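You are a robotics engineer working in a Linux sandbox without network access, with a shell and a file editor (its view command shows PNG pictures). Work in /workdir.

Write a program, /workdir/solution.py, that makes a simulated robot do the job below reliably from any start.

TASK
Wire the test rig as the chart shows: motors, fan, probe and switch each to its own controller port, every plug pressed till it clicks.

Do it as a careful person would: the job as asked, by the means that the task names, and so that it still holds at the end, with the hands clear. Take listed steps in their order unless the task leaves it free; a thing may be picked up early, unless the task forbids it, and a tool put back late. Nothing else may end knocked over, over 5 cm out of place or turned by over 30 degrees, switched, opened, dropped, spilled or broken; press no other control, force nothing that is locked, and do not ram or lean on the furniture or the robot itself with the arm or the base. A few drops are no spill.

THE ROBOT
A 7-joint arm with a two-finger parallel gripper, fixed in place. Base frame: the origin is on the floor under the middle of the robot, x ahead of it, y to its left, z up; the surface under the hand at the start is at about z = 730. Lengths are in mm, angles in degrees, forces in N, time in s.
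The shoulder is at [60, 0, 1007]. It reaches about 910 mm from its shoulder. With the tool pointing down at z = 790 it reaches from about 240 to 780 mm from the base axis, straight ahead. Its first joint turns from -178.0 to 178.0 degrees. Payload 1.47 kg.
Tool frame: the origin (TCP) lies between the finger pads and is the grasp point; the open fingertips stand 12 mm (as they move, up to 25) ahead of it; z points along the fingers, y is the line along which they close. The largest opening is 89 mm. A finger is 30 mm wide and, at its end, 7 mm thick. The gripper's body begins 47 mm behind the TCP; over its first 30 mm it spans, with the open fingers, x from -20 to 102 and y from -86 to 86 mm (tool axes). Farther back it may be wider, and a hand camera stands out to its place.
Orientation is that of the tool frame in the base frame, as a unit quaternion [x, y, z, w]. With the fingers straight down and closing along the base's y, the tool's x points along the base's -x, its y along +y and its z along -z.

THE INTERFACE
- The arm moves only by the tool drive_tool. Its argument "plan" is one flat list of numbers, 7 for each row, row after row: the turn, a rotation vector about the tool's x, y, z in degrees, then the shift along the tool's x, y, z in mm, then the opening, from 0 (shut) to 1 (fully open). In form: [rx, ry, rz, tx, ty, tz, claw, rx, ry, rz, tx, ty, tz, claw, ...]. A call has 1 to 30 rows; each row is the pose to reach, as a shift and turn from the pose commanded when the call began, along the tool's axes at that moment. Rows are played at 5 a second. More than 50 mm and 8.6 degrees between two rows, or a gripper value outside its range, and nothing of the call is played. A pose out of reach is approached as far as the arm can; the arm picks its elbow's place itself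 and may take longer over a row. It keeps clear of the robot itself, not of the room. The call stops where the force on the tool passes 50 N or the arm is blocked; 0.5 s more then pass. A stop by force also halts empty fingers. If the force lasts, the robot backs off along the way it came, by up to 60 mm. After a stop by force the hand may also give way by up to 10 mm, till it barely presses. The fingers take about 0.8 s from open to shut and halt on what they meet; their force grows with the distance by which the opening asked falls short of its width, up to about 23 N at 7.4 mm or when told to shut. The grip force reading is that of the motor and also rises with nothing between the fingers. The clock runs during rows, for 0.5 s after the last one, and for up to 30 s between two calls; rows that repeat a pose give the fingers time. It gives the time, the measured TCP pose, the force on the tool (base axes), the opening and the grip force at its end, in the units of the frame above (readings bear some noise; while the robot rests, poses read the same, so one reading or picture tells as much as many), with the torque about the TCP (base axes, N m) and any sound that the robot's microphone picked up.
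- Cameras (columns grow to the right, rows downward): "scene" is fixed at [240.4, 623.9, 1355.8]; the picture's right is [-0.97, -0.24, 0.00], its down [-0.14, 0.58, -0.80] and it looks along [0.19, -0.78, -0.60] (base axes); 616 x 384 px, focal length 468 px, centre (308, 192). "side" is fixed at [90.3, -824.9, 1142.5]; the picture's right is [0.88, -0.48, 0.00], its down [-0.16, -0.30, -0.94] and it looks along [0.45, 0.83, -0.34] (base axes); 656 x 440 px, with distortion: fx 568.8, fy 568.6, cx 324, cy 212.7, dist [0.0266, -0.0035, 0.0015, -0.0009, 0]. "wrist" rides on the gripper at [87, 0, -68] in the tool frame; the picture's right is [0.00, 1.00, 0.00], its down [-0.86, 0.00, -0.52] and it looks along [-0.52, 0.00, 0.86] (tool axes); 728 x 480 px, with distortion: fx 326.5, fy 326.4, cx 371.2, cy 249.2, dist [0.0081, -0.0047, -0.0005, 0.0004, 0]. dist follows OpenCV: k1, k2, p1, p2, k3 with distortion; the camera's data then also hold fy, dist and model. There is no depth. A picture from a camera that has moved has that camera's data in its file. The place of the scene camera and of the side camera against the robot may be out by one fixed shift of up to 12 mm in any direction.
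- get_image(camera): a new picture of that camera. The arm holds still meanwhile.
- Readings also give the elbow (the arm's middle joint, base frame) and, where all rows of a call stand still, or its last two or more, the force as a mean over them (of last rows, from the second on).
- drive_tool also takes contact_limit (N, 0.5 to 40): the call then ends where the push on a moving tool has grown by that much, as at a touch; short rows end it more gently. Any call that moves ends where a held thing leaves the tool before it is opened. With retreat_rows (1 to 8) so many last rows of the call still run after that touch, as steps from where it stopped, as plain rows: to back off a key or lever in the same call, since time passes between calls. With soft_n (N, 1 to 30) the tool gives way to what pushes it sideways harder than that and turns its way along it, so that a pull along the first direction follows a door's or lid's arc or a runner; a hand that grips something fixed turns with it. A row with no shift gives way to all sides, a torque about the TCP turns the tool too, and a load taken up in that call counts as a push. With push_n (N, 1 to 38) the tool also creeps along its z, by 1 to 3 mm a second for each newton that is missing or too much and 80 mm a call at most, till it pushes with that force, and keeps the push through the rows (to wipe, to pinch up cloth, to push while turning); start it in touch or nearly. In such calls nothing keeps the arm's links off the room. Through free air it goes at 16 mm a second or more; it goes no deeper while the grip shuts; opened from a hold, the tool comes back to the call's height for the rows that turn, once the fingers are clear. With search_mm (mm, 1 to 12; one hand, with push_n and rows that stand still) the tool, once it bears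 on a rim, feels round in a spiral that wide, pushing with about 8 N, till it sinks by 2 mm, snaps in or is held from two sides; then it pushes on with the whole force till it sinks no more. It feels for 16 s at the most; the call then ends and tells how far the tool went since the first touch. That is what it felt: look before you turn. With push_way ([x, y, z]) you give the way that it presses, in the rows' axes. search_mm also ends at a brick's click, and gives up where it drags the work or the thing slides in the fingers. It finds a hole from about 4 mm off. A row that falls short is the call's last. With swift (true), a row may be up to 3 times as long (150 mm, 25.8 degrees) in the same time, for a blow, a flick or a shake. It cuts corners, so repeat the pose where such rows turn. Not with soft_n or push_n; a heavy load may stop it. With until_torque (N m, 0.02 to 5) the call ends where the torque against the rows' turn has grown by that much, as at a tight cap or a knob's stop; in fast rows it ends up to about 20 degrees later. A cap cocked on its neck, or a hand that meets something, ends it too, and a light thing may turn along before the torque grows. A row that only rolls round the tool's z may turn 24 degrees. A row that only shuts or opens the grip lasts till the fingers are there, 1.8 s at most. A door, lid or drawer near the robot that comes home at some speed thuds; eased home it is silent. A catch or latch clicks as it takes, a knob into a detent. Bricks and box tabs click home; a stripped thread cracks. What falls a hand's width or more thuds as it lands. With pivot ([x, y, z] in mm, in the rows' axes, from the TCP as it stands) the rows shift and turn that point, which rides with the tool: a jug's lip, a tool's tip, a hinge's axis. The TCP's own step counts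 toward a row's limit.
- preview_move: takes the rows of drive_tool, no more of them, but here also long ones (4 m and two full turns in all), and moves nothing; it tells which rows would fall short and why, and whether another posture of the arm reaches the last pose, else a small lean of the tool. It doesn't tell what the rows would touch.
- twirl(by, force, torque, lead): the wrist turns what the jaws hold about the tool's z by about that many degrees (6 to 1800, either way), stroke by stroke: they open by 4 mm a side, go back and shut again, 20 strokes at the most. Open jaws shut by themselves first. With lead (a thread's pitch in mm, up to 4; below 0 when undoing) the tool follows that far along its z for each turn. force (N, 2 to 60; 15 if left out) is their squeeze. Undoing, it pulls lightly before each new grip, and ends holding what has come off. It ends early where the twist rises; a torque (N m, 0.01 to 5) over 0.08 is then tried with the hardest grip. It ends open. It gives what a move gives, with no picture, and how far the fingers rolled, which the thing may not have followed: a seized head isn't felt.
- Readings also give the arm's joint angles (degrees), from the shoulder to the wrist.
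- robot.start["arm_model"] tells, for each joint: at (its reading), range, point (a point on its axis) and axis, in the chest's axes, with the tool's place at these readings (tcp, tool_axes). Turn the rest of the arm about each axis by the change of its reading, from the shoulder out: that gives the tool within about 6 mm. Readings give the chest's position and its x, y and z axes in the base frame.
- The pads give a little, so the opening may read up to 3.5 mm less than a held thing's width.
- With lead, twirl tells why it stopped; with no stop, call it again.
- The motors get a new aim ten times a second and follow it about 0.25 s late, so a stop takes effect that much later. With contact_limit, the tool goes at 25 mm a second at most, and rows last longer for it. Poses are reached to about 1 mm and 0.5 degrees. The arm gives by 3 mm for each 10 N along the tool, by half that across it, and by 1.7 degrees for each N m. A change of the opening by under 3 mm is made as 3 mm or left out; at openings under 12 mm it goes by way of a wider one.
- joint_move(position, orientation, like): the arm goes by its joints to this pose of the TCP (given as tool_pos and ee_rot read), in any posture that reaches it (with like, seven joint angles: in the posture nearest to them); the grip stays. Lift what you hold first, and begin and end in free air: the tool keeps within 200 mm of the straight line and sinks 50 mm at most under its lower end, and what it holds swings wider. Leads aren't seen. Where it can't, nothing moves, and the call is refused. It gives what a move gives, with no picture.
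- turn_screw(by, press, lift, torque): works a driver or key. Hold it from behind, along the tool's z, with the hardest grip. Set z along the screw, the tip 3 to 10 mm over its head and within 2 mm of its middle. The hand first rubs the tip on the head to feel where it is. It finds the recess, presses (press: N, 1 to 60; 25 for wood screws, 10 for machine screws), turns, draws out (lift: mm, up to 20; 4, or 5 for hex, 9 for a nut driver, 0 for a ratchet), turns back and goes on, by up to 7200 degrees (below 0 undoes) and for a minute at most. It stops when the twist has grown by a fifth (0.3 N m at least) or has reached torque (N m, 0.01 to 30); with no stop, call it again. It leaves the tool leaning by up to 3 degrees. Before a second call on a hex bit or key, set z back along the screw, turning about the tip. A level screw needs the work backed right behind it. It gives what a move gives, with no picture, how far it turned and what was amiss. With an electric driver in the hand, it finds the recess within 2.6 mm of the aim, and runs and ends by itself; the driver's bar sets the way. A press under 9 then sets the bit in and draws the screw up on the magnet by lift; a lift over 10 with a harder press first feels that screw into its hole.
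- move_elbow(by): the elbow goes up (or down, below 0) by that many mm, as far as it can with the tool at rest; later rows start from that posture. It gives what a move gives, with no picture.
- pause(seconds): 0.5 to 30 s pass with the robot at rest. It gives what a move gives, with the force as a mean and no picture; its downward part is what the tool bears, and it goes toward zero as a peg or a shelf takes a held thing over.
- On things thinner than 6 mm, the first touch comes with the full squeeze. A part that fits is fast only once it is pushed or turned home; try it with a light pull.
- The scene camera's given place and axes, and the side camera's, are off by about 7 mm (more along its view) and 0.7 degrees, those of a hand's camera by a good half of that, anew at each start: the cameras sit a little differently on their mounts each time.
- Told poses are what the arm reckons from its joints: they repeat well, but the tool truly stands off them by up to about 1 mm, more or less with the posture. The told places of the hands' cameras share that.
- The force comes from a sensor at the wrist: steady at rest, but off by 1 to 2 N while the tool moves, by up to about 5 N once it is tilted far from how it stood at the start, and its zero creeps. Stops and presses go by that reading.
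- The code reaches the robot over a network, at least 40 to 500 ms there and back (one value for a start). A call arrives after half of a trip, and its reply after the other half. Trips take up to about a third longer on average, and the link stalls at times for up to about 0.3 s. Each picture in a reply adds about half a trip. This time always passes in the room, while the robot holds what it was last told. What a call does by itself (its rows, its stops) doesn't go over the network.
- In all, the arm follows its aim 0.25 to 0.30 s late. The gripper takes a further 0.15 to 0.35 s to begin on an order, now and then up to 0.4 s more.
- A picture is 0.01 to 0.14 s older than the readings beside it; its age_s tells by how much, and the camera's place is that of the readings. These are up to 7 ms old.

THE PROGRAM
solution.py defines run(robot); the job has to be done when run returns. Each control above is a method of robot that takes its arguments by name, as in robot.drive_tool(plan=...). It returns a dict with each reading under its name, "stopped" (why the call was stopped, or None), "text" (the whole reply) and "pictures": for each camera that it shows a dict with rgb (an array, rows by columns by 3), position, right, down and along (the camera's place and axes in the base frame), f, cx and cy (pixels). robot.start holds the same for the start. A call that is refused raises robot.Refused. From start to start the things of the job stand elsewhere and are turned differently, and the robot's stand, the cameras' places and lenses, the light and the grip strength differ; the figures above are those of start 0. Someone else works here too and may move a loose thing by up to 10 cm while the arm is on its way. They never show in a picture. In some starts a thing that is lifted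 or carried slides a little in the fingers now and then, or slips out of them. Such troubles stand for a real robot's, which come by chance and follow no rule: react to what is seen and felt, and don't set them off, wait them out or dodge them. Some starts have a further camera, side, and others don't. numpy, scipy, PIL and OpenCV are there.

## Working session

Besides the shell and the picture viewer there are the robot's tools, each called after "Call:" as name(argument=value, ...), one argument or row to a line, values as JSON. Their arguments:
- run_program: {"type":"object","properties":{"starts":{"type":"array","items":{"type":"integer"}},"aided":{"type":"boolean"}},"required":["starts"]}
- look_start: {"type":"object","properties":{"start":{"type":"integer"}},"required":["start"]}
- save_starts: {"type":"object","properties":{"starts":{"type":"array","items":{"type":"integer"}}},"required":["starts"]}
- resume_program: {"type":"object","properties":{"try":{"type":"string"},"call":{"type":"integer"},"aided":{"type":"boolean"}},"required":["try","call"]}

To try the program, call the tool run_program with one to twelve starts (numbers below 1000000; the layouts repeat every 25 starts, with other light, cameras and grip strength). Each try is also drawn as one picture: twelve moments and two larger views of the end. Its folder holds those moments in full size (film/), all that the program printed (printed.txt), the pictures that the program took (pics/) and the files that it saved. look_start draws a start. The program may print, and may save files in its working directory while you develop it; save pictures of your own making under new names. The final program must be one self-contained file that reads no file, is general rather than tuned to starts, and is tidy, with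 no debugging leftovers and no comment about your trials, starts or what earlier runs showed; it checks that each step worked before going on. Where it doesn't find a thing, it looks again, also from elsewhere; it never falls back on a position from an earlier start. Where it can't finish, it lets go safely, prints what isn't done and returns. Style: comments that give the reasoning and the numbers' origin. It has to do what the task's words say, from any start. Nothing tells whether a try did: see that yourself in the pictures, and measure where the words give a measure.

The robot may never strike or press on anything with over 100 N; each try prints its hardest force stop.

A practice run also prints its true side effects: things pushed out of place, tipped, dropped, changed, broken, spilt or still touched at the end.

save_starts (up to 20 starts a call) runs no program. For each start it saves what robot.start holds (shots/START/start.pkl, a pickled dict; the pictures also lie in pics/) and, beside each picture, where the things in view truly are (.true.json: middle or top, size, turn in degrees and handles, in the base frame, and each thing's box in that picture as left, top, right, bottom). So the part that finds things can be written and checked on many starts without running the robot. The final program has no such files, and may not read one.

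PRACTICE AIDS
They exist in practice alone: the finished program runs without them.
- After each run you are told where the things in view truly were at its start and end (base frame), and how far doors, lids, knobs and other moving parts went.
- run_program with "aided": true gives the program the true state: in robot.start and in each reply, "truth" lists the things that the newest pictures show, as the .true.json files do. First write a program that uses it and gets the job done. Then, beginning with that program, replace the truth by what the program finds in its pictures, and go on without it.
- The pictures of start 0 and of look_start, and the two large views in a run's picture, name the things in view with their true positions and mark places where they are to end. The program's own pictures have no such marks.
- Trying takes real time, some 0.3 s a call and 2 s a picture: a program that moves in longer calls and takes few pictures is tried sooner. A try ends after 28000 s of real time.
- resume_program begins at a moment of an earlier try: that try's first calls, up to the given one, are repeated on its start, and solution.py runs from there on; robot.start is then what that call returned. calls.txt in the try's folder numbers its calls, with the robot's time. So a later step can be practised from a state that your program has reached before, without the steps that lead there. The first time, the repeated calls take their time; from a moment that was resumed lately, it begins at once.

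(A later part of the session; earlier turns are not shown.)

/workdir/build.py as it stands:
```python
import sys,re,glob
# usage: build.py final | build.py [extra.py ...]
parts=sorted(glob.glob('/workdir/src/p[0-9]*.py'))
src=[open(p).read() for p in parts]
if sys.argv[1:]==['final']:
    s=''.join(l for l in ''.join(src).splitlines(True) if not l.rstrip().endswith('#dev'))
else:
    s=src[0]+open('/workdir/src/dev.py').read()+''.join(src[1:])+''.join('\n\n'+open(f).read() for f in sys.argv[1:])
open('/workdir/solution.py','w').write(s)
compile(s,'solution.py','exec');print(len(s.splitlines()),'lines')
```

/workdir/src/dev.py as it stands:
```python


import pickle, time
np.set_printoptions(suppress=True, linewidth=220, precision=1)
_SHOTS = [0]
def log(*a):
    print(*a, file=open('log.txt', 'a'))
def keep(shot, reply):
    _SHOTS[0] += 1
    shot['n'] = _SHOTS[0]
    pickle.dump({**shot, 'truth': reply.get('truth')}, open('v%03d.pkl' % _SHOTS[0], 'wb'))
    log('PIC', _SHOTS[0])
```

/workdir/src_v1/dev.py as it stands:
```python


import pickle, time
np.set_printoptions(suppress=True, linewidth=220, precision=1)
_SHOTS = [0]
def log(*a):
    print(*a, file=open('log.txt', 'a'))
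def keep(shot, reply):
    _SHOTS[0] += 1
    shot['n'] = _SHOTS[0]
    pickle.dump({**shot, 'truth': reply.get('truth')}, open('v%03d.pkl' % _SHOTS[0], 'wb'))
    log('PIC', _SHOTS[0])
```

```bash
cd /workdir && cat src/p6_job.py
```

```text
# ---------------------------------------------------------------- the job

NEUTRAL = vec(0, -20, 0, 125, 0, 55, 0)     # hand high over the bench's front, every joint free

# Rig-frame target, distance, yaw and lean of the views that calibrate the camera:
# two far apart for its turn, three from around for its shift.
CALIBRATION = [((60, 190, 5), 340, 0, 28), ((60, -190, 5), 340, 0, 28), ((40, 0, 25), 270, -80, 5),
               ((40, 0, 25), 270, 80, 5), ((40, 0, 25), 270, 160, -10)]

# Rig-frame target, distance and lean of the views that cover the leads' reach.
OVERVIEW = [((-20, -20, 5), 400, 19), ((100, -230, 5), 390, 32), ((100, 200, 5), 390, 32),
            ((-135, 140, 5), 320, 12), ((-135, -180, 5), 320, 12)]

# Tries at a socket, in mm toward the camera and across. The mouth takes an error of
# 1 mm; along the camera's line of sight the plug's place is the less certain.
PECKS = [(0, 0), (-1.5, 0), (1.5, 0), (-3, 0), (0, 1.3), (0, -1.3), (3, 0), (-4.5, 0),
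         (-1.5, 1.3), (-1.5, -1.3), (1.5, 1.3), (1.5, -1.3), (4.5, 0), (-6, 0)]


class Job:
    def __init__(self, robot):
        self.arm = Arm(robot)
        self.kinematics = self.arm.kinematics
        self.rig, self.mount, self.gain = None, np.zeros(6), np.ones(3)
        self.filled = []        # sockets whose plug has clicked
        self.plugs, self.black, self.room = [], None, None
        self.stale = True       # whether those three need a new look

    # ------------------------------------------------------------ moving and looking

    def sweep_gap(self, a, b):
        """Least margin of the hand, the elbow and the robot's own foot on the way
        between two postures, unless that at an end is as small."""
        gaps = []
        for t in np.linspace(0, 1, 12):
            p, R, points, _ = self.kinematics.forward(a + (b - a) * t)
            over = headroom(self.rig, p, R) if self.rig else p[2] - BENCH_Z - 180
            gaps.append(min(over, points[3, 2] - BENCH_Z - 200, np.hypot(*p[:2]) - 200))
        return min(gaps) - min(gaps[0], gaps[-1], 0)

    def routes(self, goal):
        """Ways to a posture, the simplest first."""
        def raised(q, by):
            p, R = self.kinematics.forward(q)[:2]
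            higher = self.kinematics.inverse(p + by * UP, R, q)
            return q if higher is None else higher

        yield [goal]
        for by in (120, 220):
            a, b = raised(self.arm.q, by), raised(goal, by)
            # With the upper arm upright, the elbow changes sides without the hand dipping.
            upright = (a + b) / 2 * vec(1, 0, 1, 0, 1, 0, 1) + vec(0, -10, 0, 120, 0, 60, 0)
            for vias in ([b], [a], [upright], [NEUTRAL], [a, b], [NEUTRAL, b], [a, NEUTRAL], [a, upright, b], [a, NEUTRAL, b]):
                yield vias + [goal]

    def travel(self, goal):
        """The empty hand to a posture, high enough over everything."""
        best = (-np.inf, None)
        for route in self.routes(goal):
            gap = min(self.sweep_gap(a, b) for a, b in zip([self.arm.q] + route, route))
            if gap > best[0]:
                best = (gap, route)
            if gap > -8:
                break
        log("travel", len(best[1]), round(best[0]))  #dev
        for q in best[1]:
            self.arm.swing(q)

    def view(self):
        return View(self.arm.picture(), self.mount, self.gain)

    def look(self, target, distance, yaw=0, lean=19):
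        """A view of the target, with another lean if need be; None if out of reach."""
        for change in (0, -12, 12, -24):
            chain = self.kinematics.postures([view_pose(target, distance, yaw, lean + change)], self.arm.q)[0]
            if chain:
                self.travel(chain[0])
                return self.view()
        return None

    def survey(self):
        """Find the rig, and calibrate the hand camera on it."""
        self.arm.grip(0)
        for x, y, distance in ((560, 0, 400), (480, 120, 430), (480, -120, 430), (660, 0, 400)):
            view = self.look(vec(x, y, BENCH_Z), distance)
            rig = view and find_rig(view)
            if rig is None:
                continue
            rig, _, error = calibrate([view], rig)
            if error < 0.7:
                views = [self.look(rig.world(target), distance, rig.yaw + yaw, lean)
                         for target, distance, yaw, lean in CALIBRATION]
                rig, mount, error = calibrate([view] + [v for v in views if v], rig)
                log("rig", rig.origin, rig.yaw, mount, error)  #dev
                if error < 0.7:
                    self.rig, self.mount, self.gain = rig, mount, white_balance(view, rig)
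                    return
        raise Trouble("the rig was not found")

    def overview(self, attempt=0):
        """Find the loose plugs; every further attempt looks from other places."""
        self.arm.grip(0)
        aside = 45 * heading(137 * attempt) * (attempt > 0)
        views = [self.look(self.rig.world(target) + aside, distance, self.rig.yaw, lean)
                 for target, distance, lean in OVERVIEW]
        views = [view for view in views if view]
        self.plugs = find_plugs(views, self.rig)
        self.black, self.room = bench_maps(views, self.rig)
        self.stale = False
        log("SEEN", "".join(sorted(plug.colour[2] for plug in self.plugs)))  #dev
        for plug in self.plugs: log("  plug", plug, self.rig.local(plug.middle), plug.views)  #dev

    def approach(self, plug, posture, pose, height):
        """Come down to so high over the plug's grasp pose, and return how it lies now:
        someone may have moved it, and the hand may push its cable on the way."""
        arm = self.arm
        arm.grip(GRASP_OPENING)
        self.travel(posture)
        found = refind_plug(self.view(), plug)
        if found is None:
            raise Trouble(f"the {plug.colour} plug is no longer where it was")
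        p, R = pose(found)
        if not arm.move(p + 60 * UP, R, step=20) or not arm.move(p + height * UP, R, step=5, contact_limit=8):
            raise Awkward(f"something is in the hand's way over the {plug.colour} plug")
        return refind_plug(self.view(), found) or found

    def others(self, plug):
        return [other for other in self.plugs if np.linalg.norm(other.middle - plug.middle) > 6]

    # ------------------------------------------------------------ planning

    def carries(self, pick, grip, socket):
        """For each way in which the gripped plug can enter the socket: the camera's
        side, and the poses from over the pick to the seat."""
        for facing in grip.facings():
            seat = grip.seat_pose(self.rig, socket, facing)
            if clearance(self.rig, *seat, self.filled, opening=grip.width) > -1:
                # To a port the way is free; to a device it leads over the arched leads.
                top = seat[0][2] + 75 if is_port(socket) else BENCH_Z + 240
                yield facing, [*carry_poses(pick, seat, top), seat]

    def route(self, plug, socket):
        """The posture over the plug from which it can be picked as it lies and brought
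        to the socket, or None."""
        grip = Grip(heel_range(socket)[1], plug.on_side)
        pick = pick_pose(self.rig, plug, grip.behind)
        ground = self.rig.support(plug.middle)
        if abs(plug.dip) > 14 or plug.middle[2] > ground + 14 or ground > BENCH_Z + PLATE_TOP:
            return None
        if clearance(self.rig, *pick, self.filled, self.others(plug)) < 0:
            return None
        options = [self.kinematics.postures([(pick[0] + 110 * UP, pick[1]), pick, *poses], self.arm.q, key=1)
                   for _, poses in self.carries(pick, grip, socket)]
        chain = min(options, key=lambda option: option[1], default=[None])[0]
        return chain and chain[0]

    def free_spots(self, plug, socket, port):
        """Places on bare bench from which the plug can be picked, with its cable trailing
        straight back: to the port if it is fast there, and then nearly taut."""
        anchor = self.rig.world(port) if port else plug.point(-200, 0, 0)
        options = []
        for x, y in np.mgrid[-230:-69:20, -350:276:25].reshape(2, -1).T:
            p = self.rig.world((x, y, BODY_HEIGHT / 2))
            reach = np.hypot(*(p - anchor)[:2])
            if not ((240 < reach < 315) if port else (200 < reach < 450)):
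                continue
            for bend in range(-45, 46, 15):
                spot = Plug(plug.colour, p, plug_axes(bearing(p - anchor) + bend))
                room = min(on_plan(self.room, self.rig, np.array([spot.point(-5, 0, 0), spot.point(-22, 0, 0)])))
                # The wrist bends most for a plug that heads toward the robot.
                cost = (abs(bend) / 25 + max(0, 28 - room) / 4 + 1.5 * np.cos(np.radians(spot.yaw - bearing(p))) ** 2
                        + (abs(reach - 290) / 40 if port else np.linalg.norm(p - plug.p) / 150))
                if np.linalg.norm(p - plug.p) > 30:
                    options.append((cost, len(options), spot))
        return (spot for _, _, spot in sorted(options)[:80] if self.route(spot, socket) is not None)

    # ------------------------------------------------------------ laying a plug out

    def lay_plan(self, plug, spots):
        """The first spot that the plug can be brought to from above: the spot, the side
        the camera is on, and the postures from over the plug to over the spot."""
        grasp = top_pose(self.rig, plug, 0)[0]
        lift = max(grasp[2] + 25, BENCH_Z + (100 if self.rig.local(grasp)[0] > -70 else 60))
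        for spot in spots:
            about, place = wrap(spot.yaw - plug.yaw), top_pose(self.rig, spot, 0)[0]
            options = []
            for flip in (0, 180):
                stations = [(0, grasp[2] + 110), (0, grasp[2]), (0, lift), (1 / 3, lift), (2 / 3, lift), (1, lift), (1, place[2])]
                poses = [(vec(*(grasp + (place - grasp) * t)[:2], z), hand_axes(plug_axes(plug.yaw + flip + about * t), 0))
                         for t, z in stations]
                if clearance(self.rig, *poses[1], self.filled) > -1:
                    options.append((*self.kinematics.postures(poses, self.arm.q, key=1), flip))
            chain, _, flip = min(options, key=lambda option: option[1], default=[None] * 3)
            if chain:
                return spot, flip, chain
        raise Trouble(f"found no way to lay the {plug.colour} plug out")

    def lay_out(self, plug, socket, port):
        """Take the plug from straight above and lay it where it can be picked."""
        arm = self.arm
        spot, flip, chain = self.lay_plan(plug, self.free_spots(plug, socket, port))
        log("LAY", plug, self.rig.local(plug.p), "->", round(spot.yaw), self.rig.local(spot.p), flip)  #dev
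        found = self.approach(plug, chain[0], lambda found: top_pose(self.rig, found, flip), 35)
        grasp, R = top_pose(self.rig, found, flip)
        arm.move(grasp + 16 * UP, R, step=8)
        arm.move(grasp, R, step=3, contact_limit=4)
        arm.grip(0)
        if not 8 < arm.opening < 19:
            raise Trouble(f"the fingers missed the {plug.colour} plug")
        on_side = arm.opening < (BODY_WIDTH + BODY_HEIGHT) / 2
        arm.move(vec(*grasp[:2], self.kinematics.forward(chain[2])[0][2]), step=10)
        for posture in chain[3:-1]:
            arm.swing(posture)
        place, R = self.kinematics.forward(chain[-1])[:2]
        arm.move(place + 12 * UP, R, step=10)
        arm.move(place - UP, R, step=3, contact_limit=3)
        arm.grip(GRASP_OPENING)
        arm.shift(110 * UP, step=20)
        laid = Plug(plug.colour, spot.p + 2 * on_side * UP, plug_axes(spot.yaw, 0, 90 * on_side))
        laid = refind_plug(self.view(), laid)
        self.plugs = self.others(plug) + [laid] * (laid is not None)
        self.stale = laid is None
        return laid

    # ------------------------------------------------------------ plugging in

    def pick(self, plug, socket, posture):
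        """Grip the plug so that it can go into the socket."""
        arm, (least, best, most) = self.arm, heel_range(socket)
        plug = self.approach(plug, posture, lambda found: pick_pose(self.rig, found, best), 18)
        p, R = pick_pose(self.rig, plug, best)
        for _ in range(4):
            if arm.p[2] > p[2] + 8:
                arm.move(p + 6 * UP, R, step=5, contact_limit=6)
            arm.move(p - 4 * UP, R, step=1.5, contact_limit=3)
            early = arm.p[2] - p[2]
            if early > 1.5:
                raise Awkward(f"something lies under the fingers beside the {plug.colour} plug")
            arm.shift(HEEL_GAP * UP)
            arm.grip(0)
            if min(abs(arm.opening - BODY_WIDTH), abs(arm.opening - BODY_HEIGHT)) > 1.0:
                raise Awkward(f"the fingers did not shut on the {plug.colour} plug's sides")
            grip = Grip(best, arm.opening < (BODY_WIDTH + BODY_HEIGHT) / 2).measured(self.view(), 12)
            if grip is None:
                raise Awkward(f"the {plug.colour} plug does not show between the fingers")
            log("  grip early %.1f behind %.1f open %.1f" % (early, grip.behind, arm.opening))  #dev
            if least < grip.behind < most:
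                return grip
            p = vec(*arm.p[:2], p[2]) + (grip.behind - best) * heading(plug.yaw)
            arm.grip(grip.width + 10)
            arm.move(p + 2 * UP, R, step=4, hold=1)
        raise Awkward(f"got no good grip on the {plug.colour} plug")

    def aim(self, grip, socket, facing):
        """Hover over the socket and return the pose that seats the plug, from one
        picture of both, so that the arm's and the camera's errors cancel."""
        arm = self.arm
        p, R = grip.seat_pose(self.rig, socket, facing)
        arm.move(p + 45 * UP, R, step=12)
        arm.move(p + (NOSE_LENGTH + 7) * UP, R, step=5, contact_limit=8)
        view = self.view()
        p, R = (grip.measured(view, 6) or grip).seat_pose(self.rig, socket, facing)
        return p + rig_offset(view, self.rig), R

    def press(self, p, R):
        """One try at a socket. The tool is steered back onto the line at every step,
        because the arm drifts sideways under load. True if the plug clicked."""
        arm = self.arm
        free = arm.force[2]
        for _ in range(3):
            arm.move(p + (NOSE_LENGTH + 1.8) * UP, R, hold=1)
            if np.linalg.norm((arm.p - p)[:2]) < 0.5:
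                break
        rest, heard = arm.force[2], len(arm.sounds)
        log("   peck rest %.1f free %.1f" % (rest, free))  #dev
        for _ in range(14):
            arm.move(vec(*(p + 0.3 * (arm.p - p))[:2], arm.p[2] - 2), R, hold=1)
            depth, push = NOSE_LENGTH - (arm.p[2] - p[2]), arm.force[2] - rest
            log("   press", (arm.p - p)[:2], "depth %.1f push %.1f" % (depth, push), arm.sounds[heard:])  #dev
            if "snap" in arm.sounds[heard:]:
                return True
            # The rim is stiff, while the socket lets the nose in by 1.5 mm at 8 N.
            if (push > 7 and depth < 1) or push > 26 or depth > NOSE_LENGTH + 3:
                break
        for _ in range(4):
            if arm.p[2] < p[2] + NOSE_LENGTH + 1:
                arm.move(vec(*p[:2], arm.p[2] + 5), R, step=3)
        return False

    def insert(self, grip, socket, facing):
        p, R = self.aim(grip, socket, facing)
        _, side, top = (R @ GRIP_AXES).T
        for toward, across in PECKS:
            if self.press(p + toward * top + across * side, R):
                log("SEATED", socket, facing, (toward, across), (self.arm.p - p) @ R @ GRIP_AXES)  #dev
                return True
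            if self.arm.opening < 8:
                break
        return False

    def plug_in(self, plug, socket, posture):
        arm = self.arm
        grip = self.pick(plug, socket, posture)
        pick = (arm.p, arm.R)
        ways = [(facing, self.kinematics.follow(poses, arm.q)) for facing, poses in self.carries(pick, grip, socket)]
        ways = [way for way in ways if way[1]]
        if not ways:
            raise Awkward(f"the {plug.colour} plug cannot reach its socket in this grip")
        facing, chain = min(ways, key=lambda way: max(map(self.kinematics.strain, way[1])) + abs(way[1][-1] - arm.q).max() / 200)
        arm.shift(45 * UP, step=12)
        for posture in chain[1:-1]:
            arm.swing(posture)
        if arm.opening < 8:
            raise Trouble(f"the {plug.colour} plug slipped from the fingers")
        if not self.insert(grip, socket, facing):
            self.rise(self.kinematics.forward(chain[-2])[0][2])
            if arm.opening > 8:
                for posture in chain[-2::-1]:
                    arm.swing(posture)
                arm.move(pick[0] + UP, pick[1], step=5, contact_limit=4)
            raise Awkward(f"the {plug.colour} plug did not go in")
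        self.filled.append(socket)
        self.plugs = self.others(plug)
        arm.grip(grip.width + 10)
        self.rise(BENCH_Z + 250)

    def rise(self, height):
        """Up out of the cables, gently: a plug pulls out at 10 N. Where the hand has
        hooked one, it slips out from under it, first away from the camera's side."""
        arm = self.arm
        away = bearing(-arm.R[:, 0])
        for k in range(8):
            if arm.p[2] > height - 5 or arm.move(vec(*arm.p[:2], height), step=10, contact_limit=5):
                return
            log("HOOKED", arm.p, arm.force)  #dev
            arm.shift(-5 * UP)
            arm.shift(30 * heading(away + (0, 90, -90, -90, 90, 180, 180, 0)[k]), step=10, contact_limit=5)

    def let_go(self):
        self.arm.grip(GRASP_OPENING)
        self.rise(BENCH_Z + (250 if self.rig.local(self.arm.p)[0] > -60 else 110))

    def connect(self, socket, choose, port=None):
        """Put one of the plugs that choose offers into the socket."""
        awkward, looks = [], 0
        for _ in range(ATTEMPTS):
            try:
                if self.stale:
                    self.overview(looks // 2)
                    looks += 1
                plugs = choose()
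                if not plugs:
                    raise Trouble("a plug was not seen")
                for plug in plugs:
                    tried = any(np.linalg.norm(plug.p - p) < 15 for p in awkward)
                    posture = None if tried else self.route(plug, socket)
                    if posture is not None:
                        break
                else:
                    plug = self.lay_out(plugs[0], socket, port)
                    posture = plug and self.route(plug, socket)
                if posture is not None:
                    log("PICK", plug, self.rig.local(plug.p), socket)  #dev
                    return self.plug_in(plug, socket, posture)
            except Trouble as trouble:
                log("TROUBLE", trouble)  #dev
                if isinstance(trouble, Awkward):
                    awkward.append(plug.p)
                self.stale = True
                self.let_go()
        raise Trouble("a plug could not be brought home")

    def wire(self, name):
        colour, port, socket = WIRING[name]
        rest = []

        def of_colour():
            return [plug for plug in self.plugs if plug.colour == colour]

        def first_end():
            plugs = of_colour()
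            if colour == "black" and len(plugs) > 2:
                pairs = [(plug, other_end(plug, plugs, self.black, self.rig)) for plug in plugs]
                pairs = sorted([pair for pair in pairs if pair[1]], key=lambda pair: self.rig.local(pair[0].p + pair[1].p - self.rig.origin)[0])
                if not pairs:
                    return []
                rest[:] = [plug for plug in plugs if plug not in pairs[0]]
                plugs = list(pairs[0])
            # The end farther from the port goes first, so the other one is dragged least.
            return sorted(plugs, key=lambda plug: -np.linalg.norm(plug.p - self.rig.world(port)))

        def second_end():
            plugs = of_colour()
            if rest:
                plugs = [plug for plug in plugs if all(np.linalg.norm(plug.p - other.p) > 12 for other in rest)]
                if len(plugs) > 1:
                    plugs = [plug for plug in plugs if not other_end(plug, of_colour(), self.black, self.rig)]
            return plugs if len(plugs) == 1 else []

        self.connect(port, first_end)
        self.stale = True
        self.connect(socket, second_end, port)


# Along the row of ports, so that one side of each port is still free. The probe and
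# the fan come before the ports in front of them, over which the camera has to hang.
ORDER = ["height probe", "end switch", "cooling fan", "extruder motor", "gantry motor", "bed motor"]
ATTEMPTS = 8


def run(robot):
    job = Job(robot)
    undone = []
    job.survey()
    for name in ORDER:
        try:
            job.wire(name)
        except Trouble as trouble:
            undone.append(name)
            print(f"Not wired: {name}; {trouble}.")
    job.overview()
    print(len(job.filled), "".join(s[0] for s in job.arm.sounds))  #dev
```

```bash
cd /workdir && python build.py; ls runs | tail -5
```

```text
1346 lines
015_start8
016_start11
016_start2
016_start4
016_start8
```

Call:
run_program(
  starts=[2,3,4,6,8,11],
)

```text
start 2: the program ran to its end; ended at 2703 s after 1653 calls; force stops 2, the hardest at 50 N; side effects: none; picture: runs/017_start2/film.png
truly, at the start (base frame, mm): black motor lead middle [786.0, 298.0, 732.0]; motor lead plug middle [678.0, 335.0, 735.0], turned -98.0 degrees; motor lead plug middle [673.0, 292.0, 735.0], turned -98.0 degrees; red fan lead middle [366.0, 23.0, 732.0]; fan lead plug middle [367.0, 235.0, 735.0], turned 180.0 degrees; fan lead plug middle [365.0, -188.0, 735.0], turned 0.0 degrees; black motor lead middle [485.0, 23.0, 733.0]; motor lead plug middle [443.0, 230.0, 735.0], turned -171.0 degrees; motor lead plug middle [528.0, -184.0, 735.0], turned 12.0 degrees; blue probe lead middle [497.0, 142.0, 732.0]; probe lead plug middle [463.0, 348.0, 735.0], turned -176.0 degrees; probe lead plug middle [503.0, -63.0, 735.0], turned -14.0 degrees; black motor lead middle [752.0, -156.0, 732.0]; motor lead plug middle [652.0, -129.0, 735.0], turned -98.0 degrees; motor lead plug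 middle [646.0, -173.0, 735.0], turned -98.0 degrees; yellow switch lead middle [473.0, 162.0, 733.0]
truly, at the end (base frame, mm): black motor lead middle [672.0, 188.0, 785.0]; motor lead plug middle [598.0, 133.0, 778.0], turned -90.0 degrees; motor lead plug middle [605.0, 272.0, 737.0], turned -144.0 degrees; red fan lead middle [718.0, 92.0, 828.0]; fan lead plug middle [721.0, 169.0, 772.0], turned -90.0 degrees; fan lead plug middle [598.0, 70.0, 778.0], turned -90.0 degrees; black motor lead middle [708.0, 130.0, 857.0]; motor lead plug middle [720.0, 225.0, 800.0], turned -90.0 degrees; motor lead plug middle [598.0, 101.0, 778.0], turned -91.0 degrees; blue probe lead middle [627.0, 3.0, 780.0]; probe lead plug middle [598.0, 5.0, 778.0], turned -90.0 degrees; probe lead plug middle [720.0, 57.0, 771.0], turned 90.0 degrees; black motor lead middle [574.0, 211.0, 782.0]; motor lead plug middle [534.0, 288.0, 736.0], turned 145.0 degrees; motor lead plug middle [598.0, 165.0, 778.0], turned 90.0 degrees; yellow switch lead middle [549.0, 66.0, 739.0]
Not wired: end switch; a plug could not be brought home.
Not wired: gantry motor; a plug could not be brought home.
Not wired: bed motor; a plug could not be brought home.
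8 ssssssssps

start 3: the program ran to its end; ended at 2462 s after 1272 calls; force stops 1, the hardest at 50 N; side effects: none; picture: runs/017_start3/film.png
truly, at the start (base frame, mm): black motor lead middle [645.0, 229.0, 732.0]; motor lead plug middle [533.0, 244.0, 735.0], turned -86.0 degrees; motor lead plug middle [536.0, 200.0, 735.0], turned -86.0 degrees; red fan lead middle [288.0, -21.0, 732.0]; fan lead plug middle [287.0, 191.0, 735.0], turned -180.0 degrees; fan lead plug middle [290.0, -232.0, 735.0], turned 0.0 degrees; black motor lead middle [372.0, -76.0, 733.0]; motor lead plug middle [351.0, 134.0, 735.0], turned -163.0 degrees; motor lead plug middle [380.0, -287.0, 735.0], turned 3.0 degrees; blue probe lead middle [417.0, -55.0, 732.0]; probe lead plug middle [410.0, 156.0, 735.0], turned -178.0 degrees; probe lead plug middle [424.0, -267.0, 735.0], turned 2.0 degrees; black motor lead middle [612.0, -239.0, 732.0]; motor lead plug middle [499.0, -232.0, 735.0], turned -82.0 degrees; motor lead plug middle [505.0, -276.0, 735.0], turned -82.0 degrees; yellow switch lead middle [371.0, 14.0, 734.0]
truly, at the end (base frame, mm): black motor lead middle [575.0, 114.0, 804.0]; motor lead plug middle [499.0, 65.0, 778.0], turned -90.0 degrees; motor lead plug middle [497.0, 170.0, 738.0], turned -125.0 degrees; red fan lead middle [583.0, 68.0, 785.0]; fan lead plug middle [499.0, -31.0, 780.0], turned -90.0 degrees; fan lead plug middle [620.0, 69.0, 772.0], turned -90.0 degrees; black motor lead middle [464.0, -16.0, 772.0]; motor lead plug middle [437.0, 134.0, 735.0], turned -11.0 degrees; motor lead plug middle [499.0, 1.0, 778.0], turned -90.0 degrees; blue probe lead middle [620.0, -56.0, 786.0]; probe lead plug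 middle [620.0, -43.0, 772.0], turned -90.0 degrees; probe lead plug middle [499.0, -95.0, 779.0], turned -90.0 degrees; black motor lead middle [532.0, -87.0, 817.0]; motor lead plug middle [467.0, -196.0, 741.0], turned 158.0 degrees; motor lead plug middle [498.0, 33.0, 777.0], turned -90.0 degrees; yellow switch lead middle [508.0, -86.0, 784.0]
Not wired: extruder motor; a plug could not be brought home.
Not wired: gantry motor; a plug could not be brought home.
Not wired: bed motor; a plug could not be brought home.
9 sssssssss

start 4: the program ran to its end; ended at 1599 s after 899 calls; force stops 0; side effects: none; picture: runs/017_start4/film.png
truly, at the start (base frame, mm): black motor lead middle [632.0, 277.0, 732.0]; motor lead plug middle [522.0, 305.0, 735.0], turned -93.0 degrees; motor lead plug middle [520.0, 261.0, 735.0], turned -93.0 degrees; red fan lead middle [335.0, -12.0, 732.0]; fan lead plug middle [332.0, 200.0, 735.0], turned -179.0 degrees; fan lead plug middle [339.0, -223.0, 735.0], turned 1.0 degrees; black motor lead middle [383.0, 10.0, 732.0]; motor lead plug middle [384.0, 221.0, 735.0], turned 180.0 degrees; motor lead plug middle [382.0, -202.0, 735.0], turned 0.0 degrees; blue probe lead middle [440.0, -16.0, 732.0]; probe lead plug middle [462.0, 195.0, 735.0], turned 174.0 degrees; probe lead plug middle [418.0, -226.0, 735.0], turned -6.0 degrees; black motor lead middle [621.0, -215.0, 732.0]; motor lead plug middle [510.0, -193.0, 735.0], turned -90.0 degrees; motor lead plug middle [510.0, -237.0, 735.0], turned -90.0 degrees; yellow switch lead middle [416.0, 67.0, 732.0]
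truly, at the end (base frame, mm): black motor lead middle [595.0, 112.0, 800.0]; motor lead plug middle [548.0, 115.0, 778.0], turned -90.0 degrees; motor lead plug middle [670.0, 63.0, 799.0], turned 90.0 degrees; red fan lead middle [666.0, 39.0, 831.0]; fan lead plug middle [670.0, 119.0, 772.0], turned -90.0 degrees; fan lead plug middle [548.0, 19.0, 779.0], turned -90.0 degrees; black motor lead middle [665.0, 79.0, 839.0]; motor lead plug middle [670.0, 175.0, 799.0], turned -90.0 degrees; motor lead plug middle [548.0, 51.0, 777.0], turned -90.0 degrees; blue probe lead middle [663.0, 12.0, 793.0]; probe lead plug middle [669.0, 7.0, 772.0], turned -90.0 degrees; probe lead plug middle [548.0, -45.0, 778.0], turned -90.0 degrees; black motor lead middle [566.0, -30.0, 794.0]; motor lead plug middle [450.0, -112.0, 739.0], turned 119.0 degrees; motor lead plug middle [548.0, 83.0, 778.0], turned -91.0 degrees; yellow switch lead middle [670.0, -39.0, 831.0]
Not wired: gantry motor; a plug could not be brought home.
11 ssssspsssssss

start 6: the program ran to its end; ended at 1574 s after 839 calls; force stops 0; side effects: none; picture: runs/017_start6/film.png
truly, at the start (base frame, mm): black motor lead middle [699.0, 249.0, 732.0]; motor lead plug middle [589.0, 276.0, 735.0], turned -93.0 degrees; motor lead plug middle [587.0, 232.0, 735.0], turned -93.0 degrees; red fan lead middle [417.0, 95.0, 733.0]; fan lead plug middle [417.0, 306.0, 735.0], turned 180.0 degrees; fan lead plug middle [413.0, -116.0, 735.0], turned -4.0 degrees; black motor lead middle [421.0, 4.0, 735.0]; motor lead plug middle [426.0, 214.0, 742.0], turned 175.0 degrees; motor lead plug middle [436.0, -207.0, 735.0], turned 6.0 degrees; blue probe lead middle [516.0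, -30.0, 732.0]; probe lead plug middle [505.0, 181.0, 735.0], turned -177.0 degrees; probe lead plug middle [527.0, -242.0, 735.0], turned 3.0 degrees; black motor lead middle [772.0, -283.0, 732.0]; motor lead plug middle [684.0, -212.0, 735.0], turned -117.0 degrees; motor lead plug middle [664.0, -251.0, 735.0], turned -117.0 degrees; yellow switch lead middle [432.0, 84.0, 733.0]
truly, at the end (base frame, mm): black motor lead middle [639.0, 96.0, 811.0]; motor lead plug middle [598.0, 115.0, 778.0], turned -90.0 degrees; motor lead plug middle [720.0, 63.0, 799.0], turned 91.0 degrees; red fan lead middle [671.0, 130.0, 783.0]; fan lead plug middle [598.0, 19.0, 778.0], turned -90.0 degrees; fan lead plug middle [720.0, 119.0, 772.0], turned -90.0 degrees; black motor lead middle [622.0, 92.0, 794.0]; motor lead plug middle [720.0, 174.0, 800.0], turned 90.0 degrees; motor lead plug middle [598.0, 51.0, 778.0], turned -90.0 degrees; blue probe lead middle [691.0, -55.0, 860.0]; probe lead plug middle [598.0, -45.0, 778.0], turned -90.0 degrees; probe lead plug middle [720.0, 7.0, 772.0], turned 90.0 degrees; black motor lead middle [613.0, -37.0, 779.0]; motor lead plug middle [716.0, -160.0, 737.0], turned 43.0 degrees; motor lead plug middle [598.0, 83.0, 777.0], turned -90.0 degrees; yellow switch lead middle [628.0, -57.0, 777.0]
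Not wired: gantry motor; a plug could not be brought home.
11 sssssssssss

start 8: the program ran to its end; ended at 2244 s after 1286 calls; force stops 0; side effects: none; picture: runs/017_start8/film.png
truly, at the start (base frame, mm): black motor lead middle [652.0, 152.0, 732.0]; motor lead plug middle [541.0, 175.0, 735.0], turned -91.0 degrees; motor lead plug middle [540.0, 131.0, 735.0], turned -91.0 degrees; red fan lead middle [358.0, -174.0, 734.0]; fan lead plug middle [414.0, 4.0, 738.0], turned 131.0 degrees; fan lead plug middle [377.0, -377.0, 735.0], turned 2.0 degrees; black motor lead middle [310.0, -7.0, 733.0]; motor lead plug middle [294.0, 203.0, 735.0], turned -178.0 degrees; motor lead plug middle [302.0, -214.0, 735.0], turned -13.0 degrees; blue probe lead middle [413.0, -24.0, 732.0]; probe lead plug middle [414.0, 188.0, 735.0], turned 180.0 degrees; probe lead plug middle [412.0, -235.0, 735.0], turned 0.0 degrees; black motor lead middle [636.0, -337.0, 732.0]; motor lead plug middle [523.0, -326.0, 735.0], turned -84.0 degrees; motor lead plug middle [528.0, -370.0, 735.0], turned -84.0 degrees; yellow switch lead middle [356.0, -128.0, 733.0]
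truly, at the end (base frame, mm): black motor lead middle [568.0, 18.0, 773.0]; motor lead plug middle [498.0, -17.0, 777.0], turned -90.0 degrees; motor lead plug middle [494.0, 121.0, 740.0], turned -135.0 degrees; red fan lead middle [447.0, -96.0, 768.0]; fan lead plug middle [514.0, -135.0, 774.0], turned 60.0 degrees; fan lead plug middle [498.0, -81.0, 778.0], turned -90.0 degrees; black motor lead middle [541.0, -130.0, 781.0]; motor lead plug middle [620.0, -149.0, 799.0], turned -90.0 degrees; motor lead plug middle [374.0, -124.0, 739.0], turned 30.0 degrees; blue probe lead middle [520.0, -115.0, 786.0]; probe lead plug middle [498.0, -145.0, 778.0], turned -89.0 degrees; probe lead plug middle [620.0, -93.0, 772.0], turned 91.0 degrees; black motor lead middle [561.0, -127.0, 779.0]; motor lead plug middle [503.0, -248.0, 743.0], turned -34.0 degrees; motor lead plug middle [498.0, -49.0, 778.0], turned -90.0 degrees; yellow switch lead middle [387.0, -92.0, 744.0]
Not wired: end switch; a plug could not be brought home.
Not wired: cooling fan; a plug could not be brought home.
Not wired: extruder motor; a plug could not be brought home.
Not wired: bed motor; a plug could not be brought home.
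6 ssssss

start 11: the program ran to its end; ended at 1692 s after 842 calls; force stops 0; side effects: none; picture: runs/017_start11/film.png
truly, at the start (base frame, mm): black motor lead middle [572.0, 252.0, 732.0]; motor lead plug middle [469.0, 300.0, 735.0], turned -103.0 degrees; motor lead plug middle [459.0, 257.0, 735.0], turned -103.0 degrees; red fan lead middle [353.0, -65.0, 732.0]; fan lead plug middle [344.0, 147.0, 735.0], turned -175.0 degrees; fan lead plug middle [356.0, -276.0, 735.0], turned 1.0 degrees; black motor lead middle [304.0, 66.0, 732.0]; motor lead plug middle [287.0, 278.0, 735.0], turned -175.0 degrees; motor lead plug middle [327.0, -145.0, 735.0], turned 8.0 degrees; blue probe lead middle [420.0, 19.0, 732.0]; probe lead plug middle [420.0, 231.0, 735.0], turned -180.0 degrees; probe lead plug middle [420.0, -192.0, 735.0], turned 0.0 degrees; black motor lead middle [706.0, -201.0, 732.0]; motor lead plug middle [603.0, -168.0, 735.0], turned -95.0 degrees; motor lead plug middle [599.0, -211.0, 735.0], turned -95.0 degrees; yellow switch lead middle [330.0, -18.0, 735.0]
truly, at the end (base frame, mm): black motor lead middle [534.0, 128.0, 770.0]; motor lead plug middle [498.0, 51.0, 777.0], turned -90.0 degrees; motor lead plug middle [424.0, 201.0, 737.0], turned -122.0 degrees; red fan lead middle [581.0, 117.0, 784.0]; fan lead plug middle [499.0, 19.0, 779.0], turned -90.0 degrees; fan lead plug middle [620.0, 119.0, 772.0], turned -90.0 degrees; black motor lead middle [623.0, 28.0, 826.0]; motor lead plug middle [498.0, 83.0, 777.0], turned -90.0 degrees; motor lead plug middle [620.0, -49.0, 799.0], turned -90.0 degrees; blue probe lead middle [621.0, -11.0, 787.0]; probe lead plug middle [620.0, 7.0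, 771.0], turned -91.0 degrees; probe lead plug middle [499.0, -45.0, 778.0], turned -90.0 degrees; black motor lead middle [491.0, -24.0, 764.0]; motor lead plug middle [603.0, -149.0, 738.0], turned 46.0 degrees; motor lead plug middle [498.0, 115.0, 778.0], turned -90.0 degrees; yellow switch lead middle [548.0, -27.0, 790.0]
Not wired: extruder motor; a plug could not be brought home.
Not wired: bed motor; a plug could not be brought home.
10 ssssssssss
```

```bash
cd /workdir && for s in 4 6; do echo "== $s"; grep -E "^(rig|SEEN|LAY|PICK|SEATED|TROUBLE|HOOKED|refused|  grip)|pop" runs/017_start$s/log.txt | cut -c1-140; done
```

```text
== 4
rig [548.3  35.1 730. ] 0.04973344415014085 [ 1.6 -0.8  1.  -0.3 -0.3 -0. ] 0.14743018947049083
SEEN aaaaaaddlluu
PICK <blue [ 419.5 -224.8  736.4] y-92 d2 r7 s0.92> [-129.3 -267.8    6.2] (0, -80, 40)
  grip early -1.0 behind 14.7 open 14.4
  grip early -1.0 behind 13.6 open 14.4
SEATED (0, -80, 40) 180 (0, 0) [-0.1 -0.4 -0.6]
SEEN aaaaaaddll
TROUBLE a plug was not seen
SEEN aaaaaaddll
TROUBLE a plug was not seen
SEEN aaaaaaddllu
LAY <blue [452.3 216.4 737.1] y114 d17 r-13 s0.88> [-98.9 188.3   4.8] -> -121 [-150. -325.    5.] 180
TROUBLE the blue plug is no longer where it was
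SEEN aaaaaaddllu
LAY <blue [451.8 215.9 737.3] y113 d17 r-12 s0.86> [-99.3 187.9   5. ] -> -121 [-150. -325.    5.] 180
TROUBLE the blue plug is no longer where it was
SEEN aaaaaaddllu
LAY <blue [450.1 217.5 735.1] y124 d0 r10 s0.74> [-102.5  189.1    5. ] -> -121 [-150. -325.    5.] 180
PICK <blue [ 404.5 -276.3  735.1] y-117 d1 r-5 s0.79> [-147.7 -318.4    5. ] (122, -28, 34)
  grip early -0.7 behind 11.5 open 13.9
SEATED (122, -28, 34) 180 (1.5, 0) [0.5 0.4 1.7]
PICK <yellow [432.1 278.  734. ] y85 d1 r-1 s1.00> [-115.3  250.9    3.8] (0, -48, 40)
  grip early -1.0 behind 13.3 open 13.9
SEATED (0, -48, 40) 180 (0, 0) [ 0.8  0.  -0.8]
SEEN aaaaaaddl
PICK <yellow [ 400.5 -176.2  734.6] y-168 d-6 r72 s0.91> [-155.7 -212.9    5.4] (122, -140, 34)
  grip early -0.6 behind 11.6 open 13.9
SEATED (122, -140, 34) 180 (0, 0) [ 0.3  0.3 -0.4]
PICK <red [ 339.2 -222.2  735.9] y-89 d2 r0 s1.00> [-209.1 -265.2    5.7] (0, -16, 40)
  grip early -0.5 behind 14.5 open 13.9
   t544 [527.6  19.1 804.9] F [-0.4  0.   0.3] op 13.9 q [ 90  56 -82 142 102  42 116] pop 
SEATED (0, -16, 40) 180 (1.5, 0) [1.9 0.2 0.9]
SEEN aaaaaad
PICK <red [327.2 218.6 734.9] y152 d7 r-0 s0.95> [-228.   187.4    4. ] (122, 84, 34)
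  grip early -1.0 behind 11.7 open 13.9
SEATED (122, 84, 34) 180 (0, 0) [ 1.1 -0.2 -1.2]
PICK <black [ 382.1 -201.3  734.5] y-90 d0 r2 s1.00> [-166.4 -244.3    4.5] (0, 16, 40)
  grip early -0.7 behind 14.5 open 13.9
SEATED (0, 16, 40) 180 (0, 0) [ 0.2 -0.1 -0.5]
SEEN aaaaa
PICK <black [375.  235.9 735.1] y159 d1 r1 s1.00> [-180.6  203.7    5. ] (122, 140, 62)
  grip early -0.8 behind 11.6 open 13.9
SEATED (122, 140, 62) 180 (0, 0) [ 0.3 -0.1 -0.5]
LAY <black [ 510.6 -236.6  734.5] y179 d-0 r0 s1.00> [ -46.  -271.6    4.6] -> -164 [-110. -350.    5.] 180
PICK <black [ 444.9 -311.8  735.1] y-172 d1 r1 s1.00> [-111.6 -348.1    5. ] (0, 48, 40)
  grip early -0.8 behind 13.9 open 13.9
SEATED (0, 48, 40) 180 (0, 0) [ 0.  -0.3 -0.9]
SEEN aaa
LAY <black [ 492.3 -148.3  740.4] y-134 d15 r-62 s0.98> [ -61.6 -188.9    8.3] -> -121 [-150. -200.    5.] 180
SEEN aaa
LAY <black [463.1 -82.8 739. ] y-173 d6 r-67 s0.96> [ -93.2 -118.9    8.1] -> -121 [-150. -200.    5.] 180
SEEN aaa
LAY <black [462.9 -92.1 738.6] y-166 d6 r-65 s1.00> [ -93.2 -129.1    7.8] -> -121 [-150. -200.    5.] 180
SEEN aaa
LAY <black [446.9 -95.4 738. ] y-164 d1 r-52 s0.99> [-109.2 -132.6    7.8] -> -121 [-150. -200.    5.] 180
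SEEN aaa
LAY <black [ 452.4 -110.9  738.1] y-154 d2 r-51 s0.96> [-103.1 -149.5    7.7] -> -121 [-150. -200.    5.] 180
SEEN aaa
LAY <black [ 451.6 -108.5  738.3] y-155 d2 r-50 s0.97> [-104.1 -146.9    8. ] -> -121 [-150. -200.    5.] 180
SEEN aaa
LAY <black [ 450.3 -112.1  738.2] y-153 d2 r-46 s0.98> [-105.3 -150.8    7.9] -> -121 [-150. -200.    5.] 180
SEEN aaa
LAY <black [ 452.7 -118.7  739.1] y-149 d3 r-47 s0.97> [-102.6 -157.9    8.6] -> -121 [-150. -200.    5.] 180
SEEN aaa
LAY <black [522.6 304.7 734.3] y178 d-3 r1 s1.00> [-33.4 269.9   4.8] -> -178 [-130.  250.    5.] 180
TROUBLE a plug was not seen
SEEN aaa
LAY <black [423.9 284.2 733.8] y-166 d-1 r1 s1.00> [-132.   247.2    3.9] -> -170 [-210.  250.    5.] 180
PICK <black [346.6 285.8 735.2] y-165 d1 r1 s1.00> [-209.2  248.8    5. ] (0, 80, 40)
  grip early -0.8 behind 13.6 open 13.9
SEATED (0, 80, 40) 180 (0, 0) [-0.3  0.  -1. ]
SEEN aa
LAY <black [462.  173.2 735.7] y168 d13 r-1 s0.99> [-93.8 139.7   4. ] -> -126 [-170. -150.    5.] 180
LAY <black [ 398.1 -112.5  735.1] y-128 d1 r53 s0.95> [-155.3 -153.8    5. ] -> -136 [-210. -125.    5.] 180
PICK <black [353.7 -76.8 734.9] y-138 d-0 r18 s0.88> [-200.7 -117.1    5. ] (122, 28, 62)
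  grip early -0.5 behind 11.5 open 14.4
SEATED (122, 28, 62) 180 (0, 0) [ 0.2  0.  -0.1]
SEEN a
== 6
rig [598.1  35.3 730. ] -0.06499621162257155 [ 1.8  1.2  2.3 -0.1 -0.3  0.2] 0.13532812094697177
SEEN aaaaaaddlluu
LAY <blue [505.4 180.  734.8] y93 d2 r-0 s0.99> [-93.3 152.6   4.5] -> 101 [-130.  200.    5.] 0
PICK <blue [469.7 227.9 735.1] y100 d1 r-2 s0.95> [-130.1  200.3    5. ] (0, -80, 40)
  grip early -0.7 behind 13.4 open 14.1
refused [ -88.2   38.3   81.9  133.1  -75.3   30.3 -133.5]
SEATED (0, -80, 40) 180 (0, 0) [ 0.9  0.4 -0.9]
SEEN aaaaaaddllu
PICK <blue [ 518.2 -240.1  737.8] y-148 d1 r89 s1.00> [ -86.4 -279.7    7.6] (122, -28, 34)
  grip early -0.7 behind 12.7 open 9.9
SEATED (122, -28, 34) -90 (0, 0) [ 0.9  0.2 -0.2]
PICK <yellow [380.1 286.6 735.6] y99 d2 r-4 s0.91> [-219.6  259.     5.3] (0, -48, 40)
  grip early -0.7 behind 14.5 open 14.1
SEATED (0, -48, 40) 180 (0, 0) [-0.5 -0.1 -0.9]
SEEN aaaaaaddl
PICK <yellow [ 486.9 -138.5  737.3] y-72 d2 r-22 s0.97> [-108.5 -181.6    7.1] (122, -140, 34)
TROUBLE the fingers did not shut on the yellow plug's sides
SEEN aaaaaaddl
LAY <yellow [ 486.2 -138.8  737. ] y-72 d2 r-20 s0.91> [-109.2 -181.8    6.7] -> -121 [-150. -300.    5.] 0
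PICK <yellow [ 448.6 -260.6  735.1] y-104 d1 r-7 s0.95> [-151.  -303.9    5. ] (122, -140, 34)
  grip early -0.5 behind 12.0 open 14.1
SEATED (122, -140, 34) 180 (0, 0) [ 0.8  0.4 -0.7]
PICK <red [417.  298.2 734.8] y101 d2 r-0 s1.00> [-182.9  270.6    4.6] (0, -16, 40)
TROUBLE the red plug is no longer where it was
SEEN aaaaaadd
PICK <red [436.2 208.4 734.8] y106 d2 r-0 s0.99> [-164.3  180.6    4.6] (0, -16, 40)
  grip early -0.6 behind 13.9 open 14.1
SEATED (0, -16, 40) 180 (0, 0) [ 0.2  0.2 -0.5]
SEEN aaaaaad
PICK <red [ 487.1 -249.9  735.1] y-144 d1 r-0 s1.00> [-117.1 -290.     4.9] (122, 84, 34)
  grip early -0.8 behind 12.4 open 14.1
SEATED (122, 84, 34) 180 (0, 0) [0.6 0.6 0.3]
PICK <black [ 498.7 -284.4  735.3] y-152 d1 r-2 s1.00> [-106.1 -323.6    5.2] (0, 16, 40)
  grip early -0.9 behind 13.4 open 14.1
SEATED (0, 16, 40) 180 (0, 0) [-0.2  0.4 -0.7]
SEEN aaaaa
LAY <black [517.   52.4 738.2] y103 d13 r88 s1.00> [-82.8  24.6   6.5] -> 126 [-170.  250.    5.] 0
SEEN aaaaa
LAY <black [451.4 258.8 736. ] y111 d1 r-82 s1.00> [-149.9  230.8    5.8] -> -116 [-130. -250.    5.] 180
PICK <black [ 468.1 -206.1  736.9] y-93 d-0 r-69 s0.87> [-130.2 -249.5    7. ] (122, 140, 62)
  grip early -0.7 behind 10.9 open 9.9
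SEATED (122, 140, 62) -90 (0, 0) [0.2 0.2 0.3]
LAY <black [589.9 277.  733. ] y177 d-0 r0 s1.00> [-16.5 242.1   3. ] -> 161 [-110.  250.    5.] 180
LAY <black [ 663.8 -250.5  736.2] y153 d-2 r0 s0.95> [  58.9 -282.1    6.6] -> 177 [-190. -350.    5.] 180
PICK <black [ 414.9 -313.9  735.2] y175 d1 r-0 s1.00> [-190.7 -348.7    5. ] (0, 48, 40)
  grip early -0.7 behind 14.2 open 14.1
SEATED (0, 48, 40) 180 (0, 0) [-0.   0.2 -0.6]
SEEN aaa
TROUBLE found no way to lay the black plug out
SEEN aaa
TROUBLE found no way to lay the black plug out
SEEN aaa
TROUBLE found no way to lay the black plug out
SEEN aaa
TROUBLE found no way to lay the black plug out
SEEN aaa
TROUBLE found no way to lay the black plug out
SEEN aaa
TROUBLE found no way to lay the black plug out
SEEN aaa
TROUBLE found no way to lay the black plug out
SEEN aaa
TROUBLE found no way to lay the black plug out
SEEN aaa
LAY <black [495.2 283.  733.2] y-178 d-2 r1 s1.00> [-111.2  247.3    3.4] -> -179 [-170.  250.    5.] 180
TROUBLE a plug was not seen
SEEN aaa
LAY <black [437.4 285.3 733.9] y-171 d0 r1 s1.00> [-168.9  248.6    3.9] -> -158 [-170.  200.    5.] 180
TROUBLE a plug was not seen
SEEN aaa
LAY <black [436.2 238.4 734.4] y-154 d0 r0 s1.00> [-169.3  199.4    4.4] -> -170 [-190.  250.    5.] 180
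PICK <black [415.9 286.6 735.1] y-168 d1 r0 s1.00> [-190.3  249.5    5. ] (0, 80, 40)
  grip early -0.8 behind 13.2 open 14.1
SEATED (0, 80, 40) 180 (0, 0) [ 0.6  0.3 -0.9]
SEEN aa
LAY <black [516.5 162.9 737.3] y174 d13 r-11 s0.95> [-89.5 128.3   5.4] -> -121 [-150. -175.    5.] 180
LAY <black [ 473.  -120.5  734.8] y-120 d-2 r48 s0.98> [-129.  -162.8    5. ] -> -127 [-170. -150.    5.] 180
PICK <black [ 441.  -100.9  734.9] y-125 d-1 r11 s1.00> [-161.5 -142.9    5. ] (122, 28, 62)
  grip early -0.7 behind 10.7 open 14.4
SEATED (122, 28, 62) 180 (0, 0) [ 0.3  0.2 -0.5]
SEEN a
```

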